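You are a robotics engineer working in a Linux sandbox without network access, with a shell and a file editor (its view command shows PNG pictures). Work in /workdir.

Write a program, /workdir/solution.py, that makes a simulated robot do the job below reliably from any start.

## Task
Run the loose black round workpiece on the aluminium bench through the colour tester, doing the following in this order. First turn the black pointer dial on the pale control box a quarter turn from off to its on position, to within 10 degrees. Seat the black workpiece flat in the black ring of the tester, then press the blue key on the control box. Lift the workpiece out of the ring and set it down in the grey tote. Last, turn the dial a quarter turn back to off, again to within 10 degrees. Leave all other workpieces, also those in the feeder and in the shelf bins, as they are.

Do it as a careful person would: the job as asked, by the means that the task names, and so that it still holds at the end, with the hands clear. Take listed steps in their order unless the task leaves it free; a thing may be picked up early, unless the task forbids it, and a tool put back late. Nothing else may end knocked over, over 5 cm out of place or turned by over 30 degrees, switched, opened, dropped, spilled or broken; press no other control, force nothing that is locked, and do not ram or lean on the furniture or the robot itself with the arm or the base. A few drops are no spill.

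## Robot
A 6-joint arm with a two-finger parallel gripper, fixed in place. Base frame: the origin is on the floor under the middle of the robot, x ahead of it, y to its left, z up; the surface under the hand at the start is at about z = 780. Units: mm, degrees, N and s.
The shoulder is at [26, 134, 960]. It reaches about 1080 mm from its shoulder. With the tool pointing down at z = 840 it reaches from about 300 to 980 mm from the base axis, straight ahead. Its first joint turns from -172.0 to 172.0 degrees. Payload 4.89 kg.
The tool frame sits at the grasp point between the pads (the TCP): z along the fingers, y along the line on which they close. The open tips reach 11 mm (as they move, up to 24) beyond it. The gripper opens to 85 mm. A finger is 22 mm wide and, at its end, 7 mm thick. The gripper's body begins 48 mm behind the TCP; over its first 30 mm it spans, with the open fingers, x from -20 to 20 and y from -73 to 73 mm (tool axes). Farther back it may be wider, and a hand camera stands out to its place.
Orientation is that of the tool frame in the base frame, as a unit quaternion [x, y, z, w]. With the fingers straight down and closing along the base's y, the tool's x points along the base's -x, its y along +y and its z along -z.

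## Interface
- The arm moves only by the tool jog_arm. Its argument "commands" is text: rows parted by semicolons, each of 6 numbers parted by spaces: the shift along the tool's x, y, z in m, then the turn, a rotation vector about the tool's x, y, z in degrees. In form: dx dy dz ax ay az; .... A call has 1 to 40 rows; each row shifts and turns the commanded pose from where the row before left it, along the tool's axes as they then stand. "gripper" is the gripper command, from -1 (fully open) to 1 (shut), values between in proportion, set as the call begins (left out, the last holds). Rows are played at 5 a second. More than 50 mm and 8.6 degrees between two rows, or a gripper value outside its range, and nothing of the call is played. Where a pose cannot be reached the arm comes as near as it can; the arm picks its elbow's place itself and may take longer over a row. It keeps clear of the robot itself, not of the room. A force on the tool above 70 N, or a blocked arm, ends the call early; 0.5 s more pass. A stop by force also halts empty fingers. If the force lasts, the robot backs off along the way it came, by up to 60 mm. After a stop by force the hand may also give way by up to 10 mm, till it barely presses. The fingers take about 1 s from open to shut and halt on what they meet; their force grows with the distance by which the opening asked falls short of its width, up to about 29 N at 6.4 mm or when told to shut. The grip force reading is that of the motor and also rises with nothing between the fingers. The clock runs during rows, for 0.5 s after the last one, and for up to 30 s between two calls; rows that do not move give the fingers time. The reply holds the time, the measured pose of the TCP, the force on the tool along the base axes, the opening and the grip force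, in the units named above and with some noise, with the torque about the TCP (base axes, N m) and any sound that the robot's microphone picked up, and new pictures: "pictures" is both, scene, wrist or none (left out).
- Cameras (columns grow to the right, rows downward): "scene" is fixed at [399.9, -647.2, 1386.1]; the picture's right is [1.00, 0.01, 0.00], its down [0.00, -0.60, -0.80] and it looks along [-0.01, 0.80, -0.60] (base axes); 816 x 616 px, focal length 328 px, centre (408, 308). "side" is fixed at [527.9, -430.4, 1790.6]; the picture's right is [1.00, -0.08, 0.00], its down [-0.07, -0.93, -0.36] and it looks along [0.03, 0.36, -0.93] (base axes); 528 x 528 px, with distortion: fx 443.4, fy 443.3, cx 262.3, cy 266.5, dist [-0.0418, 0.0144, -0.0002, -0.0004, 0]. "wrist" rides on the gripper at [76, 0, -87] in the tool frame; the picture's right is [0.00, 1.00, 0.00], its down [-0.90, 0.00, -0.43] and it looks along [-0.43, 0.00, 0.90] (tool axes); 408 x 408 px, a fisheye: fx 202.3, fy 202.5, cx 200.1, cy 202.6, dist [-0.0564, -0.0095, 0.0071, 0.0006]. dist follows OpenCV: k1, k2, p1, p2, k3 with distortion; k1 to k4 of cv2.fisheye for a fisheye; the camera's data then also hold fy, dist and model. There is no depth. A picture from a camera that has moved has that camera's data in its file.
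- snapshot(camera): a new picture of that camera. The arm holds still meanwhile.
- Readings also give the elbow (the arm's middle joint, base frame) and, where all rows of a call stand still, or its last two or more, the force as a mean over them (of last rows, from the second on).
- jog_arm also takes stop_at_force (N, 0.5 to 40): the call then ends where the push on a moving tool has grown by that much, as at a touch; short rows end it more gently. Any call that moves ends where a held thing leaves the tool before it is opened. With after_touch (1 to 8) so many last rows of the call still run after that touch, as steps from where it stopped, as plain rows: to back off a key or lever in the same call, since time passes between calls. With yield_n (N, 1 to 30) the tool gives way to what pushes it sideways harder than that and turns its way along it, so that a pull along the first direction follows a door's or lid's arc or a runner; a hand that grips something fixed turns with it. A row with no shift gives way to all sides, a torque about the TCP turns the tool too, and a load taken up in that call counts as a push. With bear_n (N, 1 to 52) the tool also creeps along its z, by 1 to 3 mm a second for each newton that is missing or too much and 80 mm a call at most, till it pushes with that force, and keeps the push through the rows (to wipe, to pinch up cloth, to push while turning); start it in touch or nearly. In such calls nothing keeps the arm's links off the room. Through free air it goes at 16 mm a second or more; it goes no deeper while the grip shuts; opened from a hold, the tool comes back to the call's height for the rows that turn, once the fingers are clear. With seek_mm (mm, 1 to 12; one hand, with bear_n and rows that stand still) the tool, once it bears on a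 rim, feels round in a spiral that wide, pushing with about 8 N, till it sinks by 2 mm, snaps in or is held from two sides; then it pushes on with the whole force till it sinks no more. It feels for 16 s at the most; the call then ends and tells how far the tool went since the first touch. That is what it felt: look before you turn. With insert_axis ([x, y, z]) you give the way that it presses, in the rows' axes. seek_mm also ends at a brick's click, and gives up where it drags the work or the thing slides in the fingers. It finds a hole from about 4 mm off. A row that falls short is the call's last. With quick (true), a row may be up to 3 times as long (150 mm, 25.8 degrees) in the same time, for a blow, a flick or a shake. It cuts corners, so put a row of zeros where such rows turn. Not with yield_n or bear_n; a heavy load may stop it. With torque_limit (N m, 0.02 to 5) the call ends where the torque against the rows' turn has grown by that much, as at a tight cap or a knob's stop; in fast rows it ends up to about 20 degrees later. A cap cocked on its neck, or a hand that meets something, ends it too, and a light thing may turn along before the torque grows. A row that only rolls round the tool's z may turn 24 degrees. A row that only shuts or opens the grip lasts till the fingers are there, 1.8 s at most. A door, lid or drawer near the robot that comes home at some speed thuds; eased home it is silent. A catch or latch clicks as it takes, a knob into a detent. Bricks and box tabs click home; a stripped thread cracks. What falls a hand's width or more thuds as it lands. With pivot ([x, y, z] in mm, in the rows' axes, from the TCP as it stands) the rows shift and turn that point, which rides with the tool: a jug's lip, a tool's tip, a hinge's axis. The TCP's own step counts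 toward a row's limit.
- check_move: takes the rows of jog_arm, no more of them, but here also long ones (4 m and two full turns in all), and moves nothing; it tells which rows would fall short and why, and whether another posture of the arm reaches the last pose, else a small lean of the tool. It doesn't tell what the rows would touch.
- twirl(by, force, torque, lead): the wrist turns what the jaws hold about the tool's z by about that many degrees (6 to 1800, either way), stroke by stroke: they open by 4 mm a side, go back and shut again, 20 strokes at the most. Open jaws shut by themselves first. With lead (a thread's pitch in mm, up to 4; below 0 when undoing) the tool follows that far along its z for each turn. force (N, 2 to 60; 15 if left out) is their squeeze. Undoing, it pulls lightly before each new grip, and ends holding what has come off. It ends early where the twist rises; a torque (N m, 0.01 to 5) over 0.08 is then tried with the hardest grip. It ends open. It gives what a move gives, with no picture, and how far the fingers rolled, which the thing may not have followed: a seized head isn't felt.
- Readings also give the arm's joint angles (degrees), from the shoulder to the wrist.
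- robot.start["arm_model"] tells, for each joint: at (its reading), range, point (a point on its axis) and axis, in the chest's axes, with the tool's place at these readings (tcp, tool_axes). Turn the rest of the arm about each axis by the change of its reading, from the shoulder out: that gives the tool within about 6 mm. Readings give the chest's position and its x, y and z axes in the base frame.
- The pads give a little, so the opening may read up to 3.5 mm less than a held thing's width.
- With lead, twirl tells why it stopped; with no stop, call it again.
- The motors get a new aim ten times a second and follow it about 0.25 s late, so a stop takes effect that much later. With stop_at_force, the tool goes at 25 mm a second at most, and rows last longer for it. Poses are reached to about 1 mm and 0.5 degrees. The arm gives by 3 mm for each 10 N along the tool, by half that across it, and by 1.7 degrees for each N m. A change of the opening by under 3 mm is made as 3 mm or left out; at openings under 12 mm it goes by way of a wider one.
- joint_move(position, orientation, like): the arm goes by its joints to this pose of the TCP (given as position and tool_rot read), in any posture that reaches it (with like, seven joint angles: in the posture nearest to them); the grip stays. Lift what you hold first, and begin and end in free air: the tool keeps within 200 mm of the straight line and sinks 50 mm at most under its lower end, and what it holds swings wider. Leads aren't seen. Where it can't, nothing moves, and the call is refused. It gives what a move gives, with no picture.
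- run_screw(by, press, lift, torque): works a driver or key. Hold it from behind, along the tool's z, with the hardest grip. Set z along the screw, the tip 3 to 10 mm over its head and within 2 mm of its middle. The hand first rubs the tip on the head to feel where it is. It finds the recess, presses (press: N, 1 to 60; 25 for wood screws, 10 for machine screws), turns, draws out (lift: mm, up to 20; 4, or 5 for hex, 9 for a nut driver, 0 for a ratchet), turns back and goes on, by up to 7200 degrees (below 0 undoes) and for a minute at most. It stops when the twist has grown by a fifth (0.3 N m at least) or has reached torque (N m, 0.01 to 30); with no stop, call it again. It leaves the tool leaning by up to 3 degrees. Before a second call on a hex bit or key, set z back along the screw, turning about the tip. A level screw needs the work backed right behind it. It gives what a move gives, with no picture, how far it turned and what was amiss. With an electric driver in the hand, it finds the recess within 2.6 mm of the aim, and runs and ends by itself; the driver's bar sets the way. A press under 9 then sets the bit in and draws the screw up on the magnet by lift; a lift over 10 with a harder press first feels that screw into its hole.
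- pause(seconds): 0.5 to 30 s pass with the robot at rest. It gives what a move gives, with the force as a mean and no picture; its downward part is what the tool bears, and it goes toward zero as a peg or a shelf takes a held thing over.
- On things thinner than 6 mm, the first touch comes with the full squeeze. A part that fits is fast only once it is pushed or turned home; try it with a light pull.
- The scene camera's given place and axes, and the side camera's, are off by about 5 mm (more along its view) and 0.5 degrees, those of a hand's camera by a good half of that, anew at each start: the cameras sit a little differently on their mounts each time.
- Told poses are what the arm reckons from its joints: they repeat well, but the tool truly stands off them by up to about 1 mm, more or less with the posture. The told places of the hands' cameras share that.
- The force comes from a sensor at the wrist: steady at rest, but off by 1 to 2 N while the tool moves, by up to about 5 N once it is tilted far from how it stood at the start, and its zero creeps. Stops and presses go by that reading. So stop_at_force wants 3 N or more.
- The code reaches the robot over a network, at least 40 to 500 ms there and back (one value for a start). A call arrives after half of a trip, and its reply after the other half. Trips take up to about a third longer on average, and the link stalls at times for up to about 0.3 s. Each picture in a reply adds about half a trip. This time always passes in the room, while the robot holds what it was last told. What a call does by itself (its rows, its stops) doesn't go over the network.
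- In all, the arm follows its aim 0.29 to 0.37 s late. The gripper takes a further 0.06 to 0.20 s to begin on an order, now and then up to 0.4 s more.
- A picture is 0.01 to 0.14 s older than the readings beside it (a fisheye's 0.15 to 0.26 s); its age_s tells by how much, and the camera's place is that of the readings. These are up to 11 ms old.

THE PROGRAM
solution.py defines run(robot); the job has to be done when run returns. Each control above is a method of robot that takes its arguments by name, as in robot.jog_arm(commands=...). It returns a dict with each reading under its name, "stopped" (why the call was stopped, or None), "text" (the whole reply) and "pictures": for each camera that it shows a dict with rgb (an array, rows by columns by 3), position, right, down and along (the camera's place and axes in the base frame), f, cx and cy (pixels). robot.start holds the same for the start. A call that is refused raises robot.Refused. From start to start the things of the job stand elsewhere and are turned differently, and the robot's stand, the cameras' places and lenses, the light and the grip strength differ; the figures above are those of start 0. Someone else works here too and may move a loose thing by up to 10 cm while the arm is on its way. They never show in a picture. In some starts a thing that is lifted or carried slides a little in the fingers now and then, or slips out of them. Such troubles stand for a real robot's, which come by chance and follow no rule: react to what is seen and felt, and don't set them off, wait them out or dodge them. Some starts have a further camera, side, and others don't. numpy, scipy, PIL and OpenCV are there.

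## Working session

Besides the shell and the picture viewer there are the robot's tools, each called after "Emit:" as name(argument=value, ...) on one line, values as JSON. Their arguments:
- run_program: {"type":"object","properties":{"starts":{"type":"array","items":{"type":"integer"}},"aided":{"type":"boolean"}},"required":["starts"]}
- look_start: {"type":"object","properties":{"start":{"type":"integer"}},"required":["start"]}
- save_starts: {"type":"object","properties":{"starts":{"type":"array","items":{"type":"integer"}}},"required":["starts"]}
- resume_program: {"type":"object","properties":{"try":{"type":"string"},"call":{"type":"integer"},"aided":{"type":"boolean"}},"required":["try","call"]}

Start 0 reads:
clock: 0.0
position: [443.2, 236.8, 1152.6]
tool_rot: [0.0, 1.0, 0.0, 0.001]
ft_force: [0.0, 0.0, 0.0]
moment: [0.0, 0.0, 0.0]
grip_width: 85.1
grip_force: 0.1
joint angles: [14.4, -8.4, 0.0, 96.3, 88.0, 90.0, 14.4]
elbow: [-1.9, -8.9, 1379.9]
chest position: [0.0, 0.1, 959.9]
chest axes: [[1.0, 0.0, 0.0], [0.0, 1.0, 0.0], [0.0, 0.0, 1.0]]
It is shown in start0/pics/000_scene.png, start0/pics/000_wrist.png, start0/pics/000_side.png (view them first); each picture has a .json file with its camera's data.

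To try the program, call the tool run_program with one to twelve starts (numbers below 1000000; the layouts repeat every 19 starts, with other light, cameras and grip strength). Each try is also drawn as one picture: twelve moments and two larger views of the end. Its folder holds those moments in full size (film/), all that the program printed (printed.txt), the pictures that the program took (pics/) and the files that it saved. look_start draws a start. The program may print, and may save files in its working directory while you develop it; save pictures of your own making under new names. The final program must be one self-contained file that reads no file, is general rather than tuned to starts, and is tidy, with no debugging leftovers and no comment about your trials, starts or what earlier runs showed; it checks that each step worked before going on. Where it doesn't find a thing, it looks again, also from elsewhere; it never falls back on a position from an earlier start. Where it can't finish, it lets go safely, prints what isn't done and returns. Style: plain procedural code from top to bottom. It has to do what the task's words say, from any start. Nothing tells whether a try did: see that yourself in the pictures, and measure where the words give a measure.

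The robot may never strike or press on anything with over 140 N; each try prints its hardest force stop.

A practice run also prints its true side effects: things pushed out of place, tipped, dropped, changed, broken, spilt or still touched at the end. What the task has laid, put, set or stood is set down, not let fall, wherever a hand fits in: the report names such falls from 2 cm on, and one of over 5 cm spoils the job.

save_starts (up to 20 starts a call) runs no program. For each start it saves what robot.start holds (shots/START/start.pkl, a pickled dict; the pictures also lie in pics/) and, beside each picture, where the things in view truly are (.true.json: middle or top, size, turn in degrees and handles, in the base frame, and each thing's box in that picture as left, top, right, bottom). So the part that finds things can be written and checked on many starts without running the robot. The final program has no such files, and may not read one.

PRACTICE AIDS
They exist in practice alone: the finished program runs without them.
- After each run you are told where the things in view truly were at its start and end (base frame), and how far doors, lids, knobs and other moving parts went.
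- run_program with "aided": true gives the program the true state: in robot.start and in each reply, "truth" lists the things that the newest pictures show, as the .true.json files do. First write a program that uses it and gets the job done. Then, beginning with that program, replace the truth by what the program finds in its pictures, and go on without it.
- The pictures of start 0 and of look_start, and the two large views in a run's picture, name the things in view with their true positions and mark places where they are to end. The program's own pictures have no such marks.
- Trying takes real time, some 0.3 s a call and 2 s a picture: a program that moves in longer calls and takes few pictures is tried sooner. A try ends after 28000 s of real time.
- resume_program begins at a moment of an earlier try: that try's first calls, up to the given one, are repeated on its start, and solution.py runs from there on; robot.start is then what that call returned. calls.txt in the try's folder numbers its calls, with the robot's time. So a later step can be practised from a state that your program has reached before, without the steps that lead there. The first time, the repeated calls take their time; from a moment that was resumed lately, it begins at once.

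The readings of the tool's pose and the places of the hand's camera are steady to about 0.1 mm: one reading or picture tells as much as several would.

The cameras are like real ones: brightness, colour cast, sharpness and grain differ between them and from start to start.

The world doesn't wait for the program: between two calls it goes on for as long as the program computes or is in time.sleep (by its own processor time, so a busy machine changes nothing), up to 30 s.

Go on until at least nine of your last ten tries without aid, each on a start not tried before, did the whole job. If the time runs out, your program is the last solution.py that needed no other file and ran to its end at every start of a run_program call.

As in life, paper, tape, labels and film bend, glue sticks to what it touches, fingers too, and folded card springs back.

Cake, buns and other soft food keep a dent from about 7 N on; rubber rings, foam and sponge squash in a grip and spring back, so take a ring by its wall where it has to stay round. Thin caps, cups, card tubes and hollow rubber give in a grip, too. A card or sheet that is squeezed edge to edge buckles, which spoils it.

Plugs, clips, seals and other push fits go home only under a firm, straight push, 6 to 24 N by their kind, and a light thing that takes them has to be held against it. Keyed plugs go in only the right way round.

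```bash
cd /workdir; ls -laR . | head -50; for f in start0/pics/*.json; do echo $f; cat $f; echo; done; nproc; free -g; python3 -V; pip list 2>/dev/null
```

```text
.:
total 16
drwxr-xr-x  4 agent agent 4096 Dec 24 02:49 .
drwxr-xr-x 22 root  root  4096 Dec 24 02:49 ..
drwxr-xr-x  2 agent agent 4096 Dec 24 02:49 pics
drwxr-xr-x  3 agent agent 4096 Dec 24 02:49 start0

./pics:
total 8
drwxr-xr-x 2 agent agent 4096 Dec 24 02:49 .
drwxr-xr-x 4 agent agent 4096 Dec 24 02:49 ..

./start0:
total 12
drwxr-xr-x 3 agent agent 4096 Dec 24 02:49 .
drwxr-xr-x 4 agent agent 4096 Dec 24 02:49 ..
drwxr-xr-x 2 agent agent 4096 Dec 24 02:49 pics

./start0/pics:
total 1464
drwxr-xr-x 2 agent agent   4096 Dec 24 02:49 .
drwxr-xr-x 3 agent agent   4096 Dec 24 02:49 ..
-rw-r--r-- 1 agent agent    193 Jan  1  1970 000_scene.json
-rw-r--r-- 1 agent agent 825559 Jan  1  1970 000_scene.png
-rw-r--r-- 1 agent agent    275 Jan  1  1970 000_side.json
-rw-r--r-- 1 agent agent 418671 Jan  1  1970 000_side.png
-rw-r--r-- 1 agent agent    270 Jan  1  1970 000_wrist.json
-rw-r--r-- 1 agent agent 228896 Jan  1  1970 000_wrist.png
start0/pics/000_scene.json
{"position": [399.9, -647.2, 1386.1], "right": [1.0, 0.0077, 0.0], "down": [0.0046, -0.5988, -0.8009], "along": [-0.0061, 0.8008, -0.5989], "f": 328.0, "cx": 408.0, "cy": 308.0, "age_s": 0.091}
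start0/pics/000_side.json
{"position": [527.9, -430.4, 1790.6], "right": [0.997, -0.078, 0.0], "down": [-0.0729, -0.9315, -0.3564], "along": [0.0278, 0.3553, -0.9343], "f": 443.4, "cx": 262.3, "cy": 266.5, "fy": 443.3, "dist": [-0.0418, 0.0144, -0.0002, -0.0004, 0], "model": "radial", "age_s": 0.083}
start0/pics/000_wrist.json
{"position": [367.5, 236.2, 1238.3], "right": [-0.0027, 1.0, 0.0003], "down": [0.9025, 0.0024, 0.4307], "along": [0.4307, 0.0014, -0.9025], "f": 202.3, "cx": 200.1, "cy": 202.6, "fy": 202.5, "dist": [-0.0564, -0.0095, 0.0071, 0.0006], "model": "fisheye", "age_s": 0.196}
2
               total        used        free      shared  buff/cache   available
Mem:               3           0           3           0           0           3
Swap:              0           0           0
Python 3.13.15
```

View /workdir/start0/pics/000_scene.png

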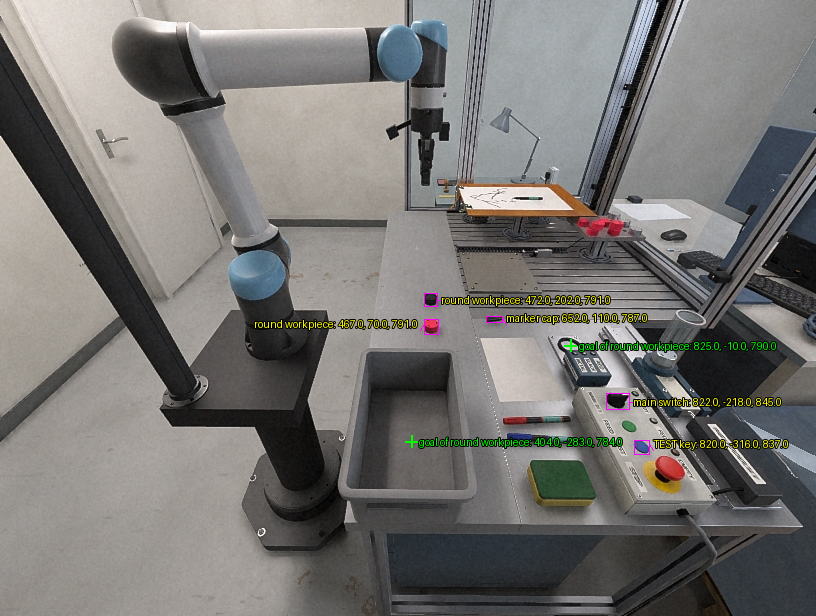

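View /workdir/start0/pics/000_wrist.png

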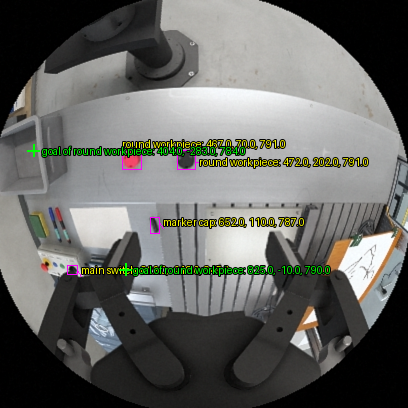

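View /workdir/start0/pics/000_side.png

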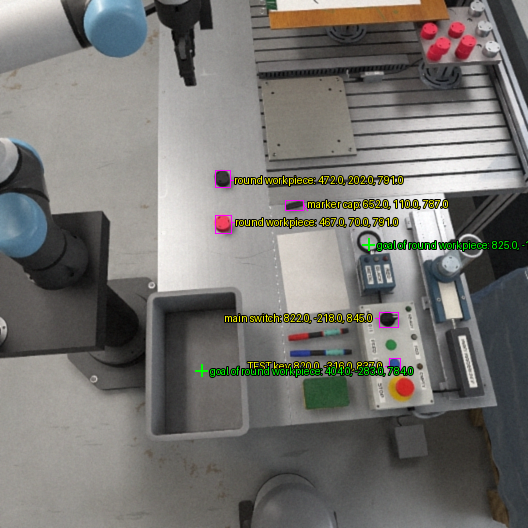

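Emit:
save_starts(starts=[0,1,2,3,4,5,6,7,8,9,10,11,12,13,14,15,16,17,18])

```text
shots/0: start.pkl, pics/000_scene.true.json, pics/000_wrist.true.json, pics/000_side.true.json
shots/1: start.pkl, pics/000_scene.true.json, pics/000_wrist.true.json, pics/000_side.true.json
shots/2: start.pkl, pics/000_scene.true.json, pics/000_wrist.true.json, pics/000_side.true.json
shots/3: start.pkl, pics/000_scene.true.json, pics/000_wrist.true.json, pics/000_side.true.json
shots/4: start.pkl, pics/000_scene.true.json, pics/000_wrist.true.json, pics/000_side.true.json
shots/5: start.pkl, pics/000_scene.true.json, pics/000_wrist.true.json, pics/000_side.true.json
shots/6: start.pkl, pics/000_scene.true.json, pics/000_wrist.true.json, pics/000_side.true.json
shots/7: start.pkl, pics/000_scene.true.json, pics/000_wrist.true.json, pics/000_side.true.json
shots/8: start.pkl, pics/000_scene.true.json, pics/000_wrist.true.json, pics/000_side.true.json
shots/9: start.pkl, pics/000_scene.true.json, pics/000_wrist.true.json, pics/000_side.true.json
shots/10: start.pkl, pics/000_scene.true.json, pics/000_wrist.true.json, pics/000_side.true.json
shots/11: start.pkl, pics/000_scene.true.json, pics/000_wrist.true.json, pics/000_side.true.json
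shots/12: start.pkl, pics/000_scene.true.json, pics/000_wrist.true.json, pics/000_side.true.json
shots/13: start.pkl, pics/000_scene.true.json, pics/000_wrist.true.json, pics/000_side.true.json
shots/14: start.pkl, pics/000_scene.true.json, pics/000_wrist.true.json, pics/000_side.true.json
shots/15: start.pkl, pics/000_scene.true.json, pics/000_wrist.true.json, pics/000_side.true.json
shots/16: start.pkl, pics/000_scene.true.json, pics/000_wrist.true.json, pics/000_side.true.json
shots/17: start.pkl, pics/000_scene.true.json, pics/000_wrist.true.json, pics/000_side.true.json
shots/18: start.pkl, pics/000_scene.true.json, pics/000_wrist.true.json, pics/000_side.true.json
```

```bash
cd /workdir; ls -R shots/0; for f in shots/0/pics/*.true.json; do echo $f; cat $f; echo; done; python3 -c "
import pickle,numpy as np
s=pickle.load(open('shots/0/start.pkl','rb'))
for k,v in s.items():
    if k=='pictures':
        for c,p in v.items():
            print(c,{a:(b if a!='rgb' else b.shape) for a,b in p.items()})
    else: print(k,repr(v))
import cv2,scipy;print(cv2.__version__,scipy.__version__,np.__version__)
"; python3 -c "import matplotlib" ; python3 -c "import torch"; python3 -c "import sklearn"
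```

```text
shots/0:
pics
start.pkl

shots/0/pics:
000_scene.json
000_scene.png
000_scene.true.json
000_side.json
000_side.png
000_side.true.json
000_wrist.json
000_wrist.png
000_wrist.true.json
shots/0/pics/000_scene.true.json
{"time_s": 0.0, "things": [{"name": "main switch", "centre": [822.0, -218.0, 845.0], "handles": [[822.0, -218.0, 851.0]], "moves": "turns", "axis": [0.0, 0.0, -1.0], "pivot": [822.0, -218.0, 835.0], "now": 0.0, "shut_open": [0.0, 90.0], "box": [606, 393, 629, 409]}, {"name": "round workpiece", "centre": [472.0, 202.0, 791.0], "size": [40.0, 40.0, 22.0], "yaw": -81.0, "tilt": 0, "foot_top_z": [780.0, 802.0], "box": [424, 293, 437, 306]}, {"name": "tester nest", "top": [825.0, -10.0, 790.0], "size": [44.0, 44.0], "yaw": -90.0}, {"name": "TEST key", "centre": [820.0, -316.0, 837.0], "handles": [[820.0, -316.0, 838.0]], "moves": "slides", "axis": [0.0, 0.0, -1.0], "now": -0.0, "shut_open": [0.0, 2.0], "box": [634, 440, 649, 454]}, {"name": "crate", "top": [404.0, -283.0, 784.0], "size": [265.0, 165.0], "yaw": 90.0}, {"name": "round workpiece", "centre": [467.0, 70.0, 791.0], "size": [40.0, 40.0, 22.0], "yaw": -90.0, "tilt": 0, "foot_top_z": [780.0, 802.0], "box": [424, 319, 438, 334]}, {"name": "marker cap", "centre": [652.0, 110.0, 787.0], "size": [15.0, 17.0, 46.0], "yaw": -83.0, "tilt": 90, "foot_top_z": [780.0, 795.0], "box": [486, 316, 502, 322]}]}
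shots/0/pics/000_side.true.json
{"time_s": 0.0, "things": [{"name": "main switch", "centre": [822.0, -218.0, 845.0], "handles": [[822.0, -218.0, 851.0]], "moves": "turns", "axis": [0.0, 0.0, -1.0], "pivot": [822.0, -218.0, 835.0], "now": 0.0, "shut_open": [0.0, 90.0], "box": [379, 312, 398, 327]}, {"name": "round workpiece", "centre": [472.0, 202.0, 791.0], "size": [40.0, 40.0, 22.0], "yaw": -81.0, "tilt": 0, "foot_top_z": [780.0, 802.0], "box": [215, 170, 230, 187]}, {"name": "tester nest", "top": [825.0, -10.0, 790.0], "size": [44.0, 44.0], "yaw": -90.0}, {"name": "TEST key", "centre": [820.0, -316.0, 837.0], "handles": [[820.0, -316.0, 838.0]], "moves": "slides", "axis": [0.0, 0.0, -1.0], "now": -0.0, "shut_open": [0.0, 2.0], "box": [389, 358, 400, 370]}, {"name": "crate", "top": [404.0, -283.0, 784.0], "size": [265.0, 165.0], "yaw": 90.0}, {"name": "round workpiece", "centre": [467.0, 70.0, 791.0], "size": [40.0, 40.0, 22.0], "yaw": -90.0, "tilt": 0, "foot_top_z": [780.0, 802.0], "box": [215, 215, 231, 233]}, {"name": "marker cap", "centre": [652.0, 110.0, 787.0], "size": [15.0, 17.0, 46.0], "yaw": -83.0, "tilt": 90, "foot_top_z": [780.0, 795.0], "box": [285, 200, 303, 210]}]}
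shots/0/pics/000_wrist.true.json
{"time_s": 0.0, "things": [{"name": "main switch", "centre": [822.0, -218.0, 845.0], "handles": [[822.0, -218.0, 851.0]], "moves": "turns", "axis": [0.0, 0.0, -1.0], "pivot": [822.0, -218.0, 835.0], "now": 0.0, "shut_open": [0.0, 90.0], "box": [67, 265, 77, 274]}, {"name": "round workpiece", "centre": [472.0, 202.0, 791.0], "size": [40.0, 40.0, 22.0], "yaw": -81.0, "tilt": 0, "foot_top_z": [780.0, 802.0], "box": [177, 150, 195, 169]}, {"name": "tester nest", "top": [825.0, -10.0, 790.0], "size": [44.0, 44.0], "yaw": -90.0}, {"name": "TEST key", "centre": [820.0, -316.0, 837.0], "handles": [[820.0, -316.0, 838.0]], "moves": "slides", "axis": [0.0, 0.0, -1.0], "now": -0.0, "shut_open": [0.0, 2.0]}, {"name": "crate", "top": [404.0, -283.0, 784.0], "size": [265.0, 165.0], "yaw": 90.0}, {"name": "round workpiece", "centre": [467.0, 70.0, 791.0], "size": [40.0, 40.0, 22.0], "yaw": -90.0, "tilt": 0, "foot_top_z": [780.0, 802.0], "box": [122, 150, 141, 169]}, {"name": "marker cap", "centre": [652.0, 110.0, 787.0], "size": [15.0, 17.0, 46.0], "yaw": -83.0, "tilt": 90, "foot_top_z": [780.0, 795.0], "box": [150, 217, 159, 233]}]}
stopped None
text 'clock: 0.0\nposition: [443.2, 236.8, 1152.6]\ntool_rot: [0.0, 1.0, 0.0, 0.001]\nft_force: [0.0, 0.0, 0.0]\nmoment: [0.0, 0.0, 0.0]\ngrip_width: 85.1\ngrip_force: 0.1\njoint angles: [14.4, -8.4, 0.0, 96.3, 88.0, 90.0, 14.4]\nelbow: [-1.9, -8.9, 1379.9]\nchest position: [0.0, 0.1, 959.9]\nchest axes: [[1.0, 0.0, 0.0], [0.0, 1.0, 0.0], [0.0, 0.0, 1.0]]'
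clock 0.0
position [443.2, 236.8, 1152.6]
tool_rot [0.0, 1.0, 0.0, 0.001]
ft_force [0.0, 0.0, 0.0]
moment [0.0, 0.0, 0.0]
grip_width 85.1
grip_force 0.1
joint angles [14.4, -8.4, 0.0, 96.3, 88.0, 90.0, 14.4]
elbow [-1.9, -8.9, 1379.9]
chest position [0.0, 0.1, 959.9]
chest axes [[1.0, 0.0, 0.0], [0.0, 1.0, 0.0], [0.0, 0.0, 1.0]]
scene {'position': array([ 399.9, -647.2, 1386.1]), 'right': array([1.    , 0.0077, 0.    ]), 'down': array([ 0.0046, -0.5988, -0.8009]), 'along': array([-0.0061,  0.8008, -0.5989]), 'f': 328.0, 'cx': 408.0, 'cy': 308.0, 'age_s': 0.091, 'rgb': (616, 816, 3)}
wrist {'position': array([ 367.5,  236.2, 1238.3]), 'right': array([-2.7e-03,  1.0e+00,  3.0e-04]), 'down': array([0.9025, 0.0024, 0.4307]), 'along': array([ 0.4307,  0.0014, -0.9025]), 'f': 202.3, 'cx': 200.1, 'cy': 202.6, 'fy': 202.5, 'dist': array([-0.0564, -0.0095,  0.0071,  0.0006]), 'model': 'fisheye', 'age_s': 0.196, 'rgb': (408, 408, 3)}
side {'position': array([ 527.9, -430.4, 1790.6]), 'right': array([ 0.997, -0.078,  0.   ]), 'down': array([-0.0729, -0.9315, -0.3564]), 'along': array([ 0.0278,  0.3553, -0.9343]), 'f': 443.4, 'cx': 262.3, 'cy': 266.5, 'fy': 443.3, 'dist': array([-0.0418,  0.0144, -0.0002, -0.0004,  0.    ]), 'model': 'radial', 'age_s': 0.083, 'rgb': (528, 528, 3)}
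arm_model {'at': [14.4, -8.4, 0.0, 96.34, 88.01, 90.03, 14.36], 'range': [[-170.0, 170.0], [-95.0, 112.0], [0.0, 0.0], [2.0, 164.0], [-66.0, 273.0], [-170.0, 170.0], [-175.0, 175.0]], 'point': [[60.0, 0.0, 0.0], [25.7, 133.7, 0.0], [25.7, 133.7, 0.0], [-1.9, -8.7, 420.4], [377.5, 88.8, 434.5], [345.9, 211.8, 434.5], [442.9, 236.7, 334.7]], 'axis': [[0.0, 0.0, 1.0], [-0.2488, 0.9686, 0.0], [0.0, 0.0, 0.0], [-0.2488, 0.9686, 0.0], [0.2488, -0.9686, 0.0], [-0.9686, -0.2488, -0.0013], [0.0014, -0.0001, -1.0]], 'slides': [False, False, False, False, False, False, False], 'tcp': [443.1, 236.6, 192.6], 'tool_axes': [[-1.0, -0.0008, -0.0014], [-0.0008, 1.0, -0.0001], [0.0014, -0.0001, -1.0]]}
4.12.0 1.16.1 2.3.5Traceback (most recent call last):
  File "<string>", line 1, in <module>
    import matplotlib
ModuleNotFoundError: No module named 'matplotlib'
Traceback (most recent call last):
  File "<string>", line 1, in <module>
    import torch
ModuleNotFoundError: No module named 'torch'
Traceback (most recent call last):
  File "<string>", line 1, in <module>
    import sklearn
ModuleNotFoundError: No module named 'sklearn'
```

```bash
cd /workdir; cat > summ.py <<'E'
import pickle,json,glob,sys
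for i in map(int,sys.argv[1:]):
    s=pickle.load(open(f'shots/{i}/start.pkl','rb'))
    th={}
    L=[]
    for f in sorted(glob.glob(f'shots/{i}/pics/*.true.json')):
        for t in json.load(open(f))['things']:
            k=(t['name'],tuple(t.get('centre',t.get('top'))))
            if k not in th: th[k]=t
    print('==',i,s['position'],s['tool_rot'],s['chest position'],list(s['pictures']),'scene',s['pictures']['scene']['position'],s['pictures']['scene']['along'],s['pictures']['scene']['f'], s['pictures']['scene'].get('dist'))
    for k,t in th.items(): print('   ',k,t.get('size',''),t.get('yaw',''),t.get('now',''),t.get('shut_open',''),t.get('axis',''))
E
python3 summ.py $(seq 0 18)
```

```text
== 0 [443.2, 236.8, 1152.6] [0.0, 1.0, 0.0, 0.001] [0.0, 0.1, 959.9] ['scene', 'wrist', 'side'] scene [ 399.9 -647.2 1386.1] [-0.0061  0.8008 -0.5989] 328.0 None
    ('main switch', (822.0, -218.0, 845.0))   0.0 [0.0, 90.0] [0.0, 0.0, -1.0]
    ('round workpiece', (472.0, 202.0, 791.0)) [40.0, 40.0, 22.0] -81.0   
    ('tester nest', (825.0, -10.0, 790.0)) [44.0, 44.0] -90.0   
    ('TEST key', (820.0, -316.0, 837.0))   -0.0 [0.0, 2.0] [0.0, 0.0, -1.0]
    ('crate', (404.0, -283.0, 784.0)) [265.0, 165.0] 90.0   
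    ('round workpiece', (467.0, 70.0, 791.0)) [40.0, 40.0, 22.0] -90.0   
    ('marker cap', (652.0, 110.0, 787.0)) [15.0, 17.0, 46.0] -83.0   
== 1 [402.2, -389.8, 1185.4] [0.0, 1.0, 0.0, 0.0] [0.0, -0.1, 960.0] ['scene', 'wrist', 'side'] scene [  52.7 -649.  1546. ] [ 0.7423  0.306  -0.5961] 371.8 None
    ('main switch', (822.0, -268.0, 845.0))   0.0 [0.0, 90.0] [0.0, 0.0, -1.0]
    ('round workpiece', (535.0, 184.0, 791.0)) [40.0, 40.0, 22.0] -126.0   
    ('tester nest', (825.0, -60.0, 790.0)) [44.0, 44.0] -90.0   
    ('TEST key', (820.0, -366.0, 837.0))   -0.0 [0.0, 2.0] [0.0, 0.0, -1.0]
    ('crate', (459.0, -258.0, 784.0)) [265.0, 165.0] -99.0   
    ('grey tote', (459.0, -258.0, 840.0)) [300.0, 200.0, 120.0] -99.0   
== 2 [418.5, -372.9, 1182.8] [0.0, 1.0, 0.0, 0.0] [0.1, 0.1, 960.1] ['scene', 'wrist', 'side'] scene [  51.8 -648.4 1545.5] [ 0.5071  0.4485 -0.736 ] 372.3 None
    ('main switch', (822.0, -268.0, 845.0))   0.0 [0.0, 90.0] [0.0, 0.0, -1.0]
    ('round workpiece', (562.0, -36.0, 791.0)) [40.0, 40.0, 22.0] 153.0   
    ('tester nest', (825.0, -60.0, 790.0)) [44.0, 44.0] -90.0   
    ('TEST key', (820.0, -366.0, 837.0))   -0.0 [0.0, 2.0] [0.0, 0.0, -1.0]
    ('crate', (380.0, -352.0, 784.0)) [265.0, 165.0] -92.0   
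    ('grey tote', (380.0, -352.0, 840.0)) [300.0, 200.0, 120.0] -92.0   
    ('marker cap', (625.0, -319.0, 789.0)) [15.0, 17.0, 46.0] -93.0   
== 3 [316.3, -327.8, 1186.8] [0.0, 1.0, 0.0, 0.0] [0.0, -0.1, 959.8] ['scene', 'wrist', 'side'] scene [ 400.4 -648.4 1545. ] [ 0.1166  0.4501 -0.8853] 412.0 None
    ('main switch', (822.0, -218.0, 845.0))   0.0 [0.0, 90.0] [0.0, 0.0, -1.0]
    ('round workpiece', (402.0, 22.0, 791.0)) [40.0, 40.0, 22.0] 39.0   
    ('tester nest', (825.0, -10.0, 790.0)) [44.0, 44.0] -90.0   
    ('TEST key', (820.0, -316.0, 837.0))   -0.0 [0.0, 2.0] [0.0, 0.0, -1.0]
    ('crate', (445.0, -271.0, 784.0)) [265.0, 165.0] -100.0   
    ('grey tote', (445.0, -271.0, 840.0)) [300.0, 200.0, 120.0] -100.0   
== 4 [537.6, 158.0, 1210.6] [0.0, 1.0, 0.0, 0.0] [-0.2, 0.1, 959.9] ['scene', 'wrist', 'side'] scene [ 221.6  497.4 1386.4] [ 0.464  -0.7237 -0.5109] 378.0 None
    ('main switch', (872.0, -268.0, 845.0))   0.0 [0.0, 90.0] [0.0, 0.0, -1.0]
    ('round workpiece', (438.0, 40.0, 791.0)) [40.0, 40.0, 22.0] -173.0   
    ('tester nest', (875.0, -60.0, 790.0)) [44.0, 44.0] -90.0   
    ('TEST key', (870.0, -366.0, 837.0))   -0.0 [0.0, 2.0] [0.0, 0.0, -1.0]
    ('crate', (490.0, -353.0, 784.0)) [265.0, 165.0] -90.0   
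== 5 [544.9, -152.2, 1154.5] [0.0, 1.0, 0.0, 0.0] [-0.0, -0.1, 959.9] ['scene', 'wrist', 'side'] scene [ 222.4 -649.6 1545.5] [ 0.6631  0.1161 -0.7395] 346.0 None
    ('main switch', (872.0, -318.0, 845.0))   0.0 [0.0, 90.0] [0.0, 0.0, -1.0]
    ('round workpiece', (619.0, 36.0, 791.0)) [40.0, 40.0, 22.0] 54.0   
    ('tester nest', (875.0, -110.0, 790.0)) [44.0, 44.0] -90.0   
    ('TEST key', (870.0, -416.0, 837.0))   -0.0 [0.0, 2.0] [0.0, 0.0, -1.0]
    ('crate', (502.0, -408.0, 784.0)) [265.0, 165.0] -88.0   
    ('round workpiece', (550.0, -63.0, 791.0)) [40.0, 40.0, 22.0] -90.0   
    ('grey tote', (502.0, -408.0, 840.0)) [300.0, 200.0, 120.0] -88.0   
    ('pen test card', (728.0, -170.0, 780.0)) [210.0, 148.0, 0.0] -88.0   
    ('marker cap', (675.0, -331.0, 789.0)) [15.0, 17.0, 46.0] -87.0   
    ('marker cap', (702.0, 10.0, 787.0)) [15.0, 17.0, 46.0] -83.0   
    ('marker cap', (675.0, -369.0, 789.0)) [15.0, 17.0, 46.0] -93.0   
    ('red ink marker', (728.0, -328.0, 787.0)) [13.0, 13.0, 128.0] -87.0   
== 6 [389.8, -251.8, 1167.0] [0.0, 1.0, 0.0, 0.0] [-0.1, -0.0, 960.2] ['scene', 'wrist', 'side'] scene [ 221.1 -648.7 1545.2] [ 0.3137  0.3799 -0.8702] 339.3 None
    ('main switch', (872.0, -318.0, 845.0))   0.0 [0.0, 90.0] [0.0, 0.0, -1.0]
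    ('round workpiece', (380.0, 106.0, 791.0)) [40.0, 40.0, 22.0] 144.0   
    ('tester nest', (875.0, -110.0, 790.0)) [44.0, 44.0] -90.0   
    ('TEST key', (870.0, -416.0, 837.0))   -0.0 [0.0, 2.0] [0.0, 0.0, -1.0]
    ('crate', (490.0, -176.0, 784.0)) [265.0, 165.0] -90.0   
    ('grey tote', (490.0, -176.0, 840.0)) [300.0, 200.0, 120.0] -90.0   
== 7 [523.9, -114.0, 1177.2] [0.0, 1.0, -0.001, 0.0] [-0.1, -0.2, 960.0] ['scene', 'wrist', 'side'] scene [ 222.  -498.8 1545.5] [ 0.5699  0.3217 -0.7562] 362.9 None
    ('main switch', (772.0, -268.0, 845.0))   0.0 [0.0, 90.0] [0.0, 0.0, -1.0]
    ('round workpiece', (512.0, 297.0, 791.0)) [40.0, 40.0, 22.0] -111.0   
    ('tester nest', (775.0, -60.0, 790.0)) [44.0, 44.0] -90.0   
    ('TEST key', (770.0, -366.0, 837.0))   -0.0 [0.0, 2.0] [0.0, 0.0, -1.0]
    ('crate', (342.0, -129.0, 784.0)) [265.0, 165.0] 80.0   
    ('grey tote', (342.0, -129.0, 840.0)) [300.0, 200.0, 120.0] 80.0   
    ('pen test card', (628.0, -120.0, 780.0)) [210.0, 148.0, 0.0] -88.0   
    ('marker cap', (575.0, -281.0, 789.0)) [15.0, 17.0, 46.0] -87.0   
    ('marker cap', (602.0, 60.0, 787.0)) [15.0, 17.0, 46.0] -83.0   
    ('red ink marker', (628.0, -278.0, 787.0)) [13.0, 13.0, 128.0] -87.0   
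    ('marker cap', (575.0, -319.0, 789.0)) [15.0, 17.0, 46.0] -93.0   
== 8 [509.2, 211.8, 1147.9] [0.0, 1.0, 0.0, 0.0] [-0.1, -0.1, 960.1] ['scene', 'wrist', 'side'] scene [ 221.  -497.7 1385.7] [ 0.2897  0.6592 -0.6939] 334.1 None
    ('main switch', (822.0, -268.0, 845.0))   0.0 [0.0, 90.0] [0.0, 0.0, -1.0]
    ('round workpiece', (385.0, 81.0, 791.0)) [40.0, 40.0, 22.0] 170.0   
    ('tester nest', (825.0, -60.0, 790.0)) [44.0, 44.0] -90.0   
    ('TEST key', (820.0, -366.0, 837.0))   -0.0 [0.0, 2.0] [0.0, 0.0, -1.0]
    ('crate', (430.0, -252.0, 784.0)) [265.0, 165.0] 117.0   
    ('round workpiece', (500.0, 150.0, 791.0)) [40.0, 40.0, 22.0] -90.0   
    ('marker cap', (652.0, 60.0, 787.0)) [15.0, 17.0, 46.0] -83.0   
== 9 [475.8, -296.5, 1196.5] [0.0, 1.0, 0.0, 0.0] [-0.0, -0.1, 959.9] ['scene', 'wrist', 'side'] scene [ 221.6  647.4 1546.5] [ 0.4472 -0.7471 -0.4917] 369.5 None
    ('main switch', (822.0, -268.0, 845.0))   0.0 [0.0, 90.0] [0.0, 0.0, -1.0]
    ('round workpiece', (427.0, 156.0, 791.0)) [40.0, 40.0, 22.0] 136.0   
    ('tester nest', (825.0, -60.0, 790.0)) [44.0, 44.0] -90.0   
    ('TEST key', (820.0, -366.0, 837.0))   -0.0 [0.0, 2.0] [0.0, 0.0, -1.0]
    ('crate', (441.0, -279.0, 784.0)) [265.0, 165.0] 107.0   
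    ('grey tote', (441.0, -279.0, 840.0)) [300.0, 200.0, 120.0] 107.0   
    ('marker cap', (625.0, -281.0, 789.0)) [15.0, 17.0, 46.0] -87.0   
    ('marker cap', (625.0, -319.0, 789.0)) [15.0, 17.0, 46.0] -93.0   
== 10 [492.5, -278.7, 1174.6] [0.0, 1.0, 0.0, 0.0] [0.1, 0.1, 960.0] ['scene', 'wrist', 'side'] scene [ 400.4 -498.6 1544.9] [ 0.1059  0.39   -0.9147] 381.0 None
    ('main switch', (772.0, -318.0, 845.0))   0.0 [0.0, 90.0] [0.0, 0.0, -1.0]
    ('round workpiece', (447.0, -121.0, 791.0)) [40.0, 40.0, 22.0] 43.0   
    ('tester nest', (775.0, -110.0, 790.0)) [44.0, 44.0] -90.0   
    ('TEST key', (770.0, -416.0, 837.0))   -0.0 [0.0, 2.0] [0.0, 0.0, -1.0]
    ('crate', (377.0, -365.0, 784.0)) [265.0, 165.0] 71.0   
    ('grey tote', (377.0, -365.0, 840.0)) [300.0, 200.0, 120.0] 71.0   
    ('marker cap', (575.0, -331.0, 789.0)) [15.0, 17.0, 46.0] -87.0   
    ('marker cap', (575.0, -369.0, 789.0)) [15.0, 17.0, 46.0] -93.0   
    ('red ink marker', (628.0, -328.0, 787.0)) [13.0, 13.0, 128.0] -87.0   
    ('blue ink marker', (628.0, -372.0, 787.0)) [13.0, 13.0, 128.0] -93.0   
    ('pen test card', (628.0, -170.0, 780.0)) [210.0, 148.0, 0.0] -88.0   
    ('sponge', (620.0, -460.0, 796.0))     
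    ('FEED key', (770.0, -375.0, 837.0))   -0.0 [0.0, 2.0] [0.0, 0.0, -1.0]
== 11 [244.9, -480.5, 1133.7] [0.0, 1.0, 0.0, 0.0] [-0.0, 0.0, 960.1] ['scene', 'wrist', 'side'] scene [ 402.   647.6 1546.5] [ 0.5706 -0.6605 -0.488 ] 306.9 None
    ('main switch', (772.0, -268.0, 845.0))   0.0 [0.0, 90.0] [0.0, 0.0, -1.0]
    ('round workpiece', (399.0, -49.0, 791.0)) [40.0, 40.0, 22.0] -127.0   
    ('tester nest', (775.0, -60.0, 790.0)) [44.0, 44.0] -90.0   
    ('TEST key', (770.0, -366.0, 837.0))   -0.0 [0.0, 2.0] [0.0, 0.0, -1.0]
    ('crate', (379.0, -306.0, 784.0)) [265.0, 165.0] 116.0   
    ('grey tote', (379.0, -306.0, 840.0)) [300.0, 200.0, 120.0] 116.0   
== 12 [584.3, 5.5, 1127.5] [0.0, 1.0, 0.0, 0.0] [-0.0, -0.1, 959.9] ['scene', 'wrist', 'side'] scene [ 400.9 -647.7 1545.6] [ 0.2569  0.632  -0.7311] 315.2 None
    ('main switch', (822.0, -268.0, 845.0))   0.0 [0.0, 90.0] [0.0, 0.0, -1.0]
    ('round workpiece', (409.0, 83.0, 791.0)) [40.0, 40.0, 22.0] -10.0   
    ('tester nest', (825.0, -60.0, 790.0)) [44.0, 44.0] -90.0   
    ('TEST key', (820.0, -366.0, 837.0))   -0.0 [0.0, 2.0] [0.0, 0.0, -1.0]
    ('crate', (425.0, -273.0, 784.0)) [265.0, 165.0] 103.0   
    ('marker cap', (652.0, 60.0, 787.0)) [15.0, 17.0, 46.0] -83.0   
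    ('round workpiece', (500.0, 133.0, 791.0)) [40.0, 40.0, 22.0] -90.0   
    ('pen test card', (678.0, -120.0, 780.0)) [210.0, 148.0, 0.0] -88.0   
    ('grey tote', (425.0, -273.0, 840.0)) [300.0, 200.0, 120.0] 103.0   
    ('marker cap', (625.0, -281.0, 789.0)) [15.0, 17.0, 46.0] -87.0   
== 13 [526.3, 226.0, 1137.0] [0.0, 1.0, 0.0, 0.001] [0.1, 0.1, 959.8] ['scene', 'wrist', 'side'] scene [  52.8 -498.6 1386.5] [ 0.7751  0.3849 -0.5011] 388.9 None
    ('main switch', (822.0, -318.0, 845.0))   0.0 [0.0, 90.0] [0.0, 0.0, -1.0]
    ('round workpiece', (345.0, 57.0, 791.0)) [40.0, 40.0, 22.0] -83.0   
    ('tester nest', (825.0, -110.0, 790.0)) [44.0, 44.0] -90.0   
    ('TEST key', (820.0, -416.0, 837.0))   -0.0 [0.0, 2.0] [0.0, 0.0, -1.0]
    ('crate', (440.0, -177.0, 784.0)) [265.0, 165.0] -90.0   
    ('round workpiece', (500.0, 143.0, 791.0)) [40.0, 40.0, 22.0] -90.0   
    ('clip handle', (642.0, 566.0, 924.0))   -1.1 [-1.0, 23.0] [0.0, -1.0, 0.0]
    ('binder clip', (632.0, 566.0, 915.0)) [41.0, 50.0, 26.0] -90.0   
    ('marker cap', (652.0, 10.0, 787.0)) [15.0, 17.0, 46.0] -83.0   
== 14 [560.9, 7.1, 1205.7] [0.001, 1.0, 0.001, 0.0] [0.2, 0.1, 959.9] ['scene', 'wrist', 'side'] scene [  51.8  647.5 1386.4] [ 0.4926 -0.7025 -0.5135] 383.9 None
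    ('main switch', (772.0, -268.0, 845.0))   0.0 [0.0, 90.0] [0.0, 0.0, -1.0]
    ('round workpiece', (274.0, 151.0, 791.0)) [40.0, 40.0, 22.0] 159.0   
    ('tester nest', (775.0, -60.0, 790.0)) [44.0, 44.0] -90.0   
    ('TEST key', (770.0, -366.0, 837.0))   -0.0 [0.0, 2.0] [0.0, 0.0, -1.0]
    ('crate', (352.0, -195.0, 784.0)) [265.0, 165.0] -73.0   
    ('marker cap', (602.0, 60.0, 787.0)) [15.0, 17.0, 46.0] -83.0   
    ('pen test card', (628.0, -120.0, 780.0)) [210.0, 148.0, 0.0] -88.0   
== 15 [560.1, 30.7, 1144.0] [-0.002, 1.0, 0.003, 0.001] [0.0, -0.0, 959.9] ['scene', 'wrist', 'side'] scene [ 400.3 -647.3 1385.9] [ 0.0995  0.7424 -0.6625] 381.7 None
    ('main switch', (772.0, -268.0, 845.0))   0.0 [0.0, 90.0] [0.0, 0.0, -1.0]
    ('round workpiece', (344.0, 179.0, 791.0)) [40.0, 40.0, 22.0] 71.0   
    ('tester nest', (775.0, -60.0, 790.0)) [44.0, 44.0] -90.0   
    ('TEST key', (770.0, -366.0, 837.0))   -0.0 [0.0, 2.0] [0.0, 0.0, -1.0]
    ('crate', (367.0, -312.0, 784.0)) [265.0, 165.0] -6.0   
    ('marker cap', (602.0, 60.0, 787.0)) [15.0, 17.0, 46.0] -83.0   
    ('round workpiece', (450.0, 184.0, 791.0)) [40.0, 40.0, 22.0] -90.0   
    ('pen test card', (628.0, -120.0, 780.0)) [210.0, 148.0, 0.0] -88.0   
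== 16 [569.9, -15.6, 1131.6] [0.0, 1.0, 0.0, 0.0] [-0.0, 0.0, 960.1] ['scene', 'wrist', 'side'] scene [  52.8  648.3 1387. ] [ 0.8059 -0.4954 -0.3243] 390.3 None
    ('main switch', (772.0, -218.0, 845.0))   0.0 [0.0, 90.0] [0.0, 0.0, -1.0]
    ('round workpiece', (391.0, 67.0, 791.0)) [40.0, 40.0, 22.0] -23.0   
    ('tester nest', (775.0, -10.0, 790.0)) [44.0, 44.0] -90.0   
    ('TEST key', (770.0, -316.0, 837.0))   -0.0 [0.0, 2.0] [0.0, 0.0, -1.0]
    ('crate', (425.0, -250.0, 784.0)) [265.0, 165.0] -90.0   
    ('round workpiece', (485.0, 70.0, 791.0)) [40.0, 40.0, 22.0] -90.0   
    ('pen test card', (628.0, -70.0, 780.0)) [210.0, 148.0, 0.0] -88.0   
    ('marker cap', (602.0, 110.0, 787.0)) [15.0, 17.0, 46.0] -83.0   
    ('marker cap', (575.0, -231.0, 789.0)) [15.0, 17.0, 46.0] -87.0   
    ('grey tote', (425.0, -250.0, 840.0)) [300.0, 200.0, 120.0] -90.0   
    ('red ink marker', (628.0, -228.0, 787.0)) [13.0, 13.0, 128.0] -87.0   
    ('marker cap', (575.0, -269.0, 789.0)) [15.0, 17.0, 46.0] -93.0   
    ('blue ink marker', (628.0, -272.0, 787.0)) [13.0, 13.0, 128.0] -93.0   
    ('FEED key', (770.0, -275.0, 837.0))   -0.0 [0.0, 2.0] [0.0, 0.0, -1.0]
== 17 [497.2, -258.2, 1184.0] [0.0, 1.0, 0.0, 0.001] [0.1, -0.1, 959.9] ['scene', 'wrist', 'side'] scene [ 221.6  498.  1545.8] [ 0.4591 -0.5738 -0.6782] 400.9 None
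    ('main switch', (772.0, -268.0, 845.0))   0.0 [0.0, 90.0] [0.0, 0.0, -1.0]
    ('round workpiece', (523.0, -47.0, 791.0)) [40.0, 40.0, 22.0] 16.0   
    ('tester nest', (775.0, -60.0, 790.0)) [44.0, 44.0] -90.0   
    ('TEST key', (770.0, -366.0, 837.0))   -0.0 [0.0, 2.0] [0.0, 0.0, -1.0]
    ('crate', (415.0, -331.0, 784.0)) [265.0, 165.0] -82.0   
    ('grey tote', (415.0, -331.0, 840.0)) [300.0, 200.0, 120.0] -82.0   
    ('marker cap', (575.0, -281.0, 789.0)) [15.0, 17.0, 46.0] -87.0   
    ('marker cap', (575.0, -319.0, 789.0)) [15.0, 17.0, 46.0] -93.0   
    ('red ink marker', (628.0, -278.0, 787.0)) [13.0, 13.0, 128.0] -87.0   
    ('blue ink marker', (628.0, -322.0, 787.0)) [13.0, 13.0, 128.0] -93.0   
    ('sponge', (620.0, -410.0, 796.0))     
    ('FEED key', (770.0, -325.0, 837.0))   -0.0 [0.0, 2.0] [0.0, 0.0, -1.0]
    ('pen test card', (628.0, -120.0, 780.0)) [210.0, 148.0, 0.0] -88.0   
== 18 [479.5, -290.0, 1187.5] [0.0, 1.0, 0.0, 0.0] [0.0, 0.0, 959.9] ['scene', 'wrist', 'side'] scene [ 221.6 -647.9 1385.9] [ 0.467   0.5846 -0.6634] 371.3 None
    ('main switch', (772.0, -268.0, 845.0))   0.0 [0.0, 90.0] [0.0, 0.0, -1.0]
    ('round workpiece', (363.0, 232.0, 791.0)) [40.0, 40.0, 22.0] -27.0   
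    ('tester nest', (775.0, -60.0, 790.0)) [44.0, 44.0] -90.0   
    ('TEST key', (770.0, -366.0, 837.0))   -0.0 [0.0, 2.0] [0.0, 0.0, -1.0]
    ('crate', (352.0, -309.0, 784.0)) [265.0, 165.0] -92.0   
    ('grey tote', (352.0, -309.0, 840.0)) [300.0, 200.0, 120.0] -92.0   
    ('marker cap', (575.0, -281.0, 789.0)) [15.0, 17.0, 46.0] -87.0   
    ('marker cap', (575.0, -319.0, 789.0)) [15.0, 17.0, 46.0] -93.0   
    ('red ink marker', (628.0, -278.0, 787.0)) [13.0, 13.0, 128.0] -87.0   
    ('blue ink marker', (628.0, -322.0, 787.0)) [13.0, 13.0, 128.0] -93.0   
    ('sponge', (620.0, -410.0, 796.0))     
```

```bash
cd /workdir; mkdir -p v; python3 -c "
import pickle,cv2,numpy as np
for g,ids in enumerate([range(0,4),range(4,8),range(8,12),range(12,16),range(15,19)]):
    ims=[pickle.load(open(f'shots/{i}/start.pkl','rb'))['pictures']['scene']['rgb'] for i in ids]
    print([i.shape for i in ims])
    ims=[cv2.resize(i,(816,616)) for i in ims]
    m=np.vstack([np.hstack(ims[:2]),np.hstack(ims[2:])])
    cv2.imwrite(f'v/sc{g}.png',m[...,::-1])
"
```

```text
[(616, 816, 3), (616, 816, 3), (616, 816, 3), (616, 816, 3)]
[(616, 816, 3), (616, 816, 3), (616, 816, 3), (616, 816, 3)]
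[(616, 816, 3), (616, 816, 3), (616, 816, 3), (616, 816, 3)]
[(616, 816, 3), (616, 816, 3), (616, 816, 3), (616, 816, 3)]
[(616, 816, 3), (616, 816, 3), (616, 816, 3), (616, 816, 3)]
```

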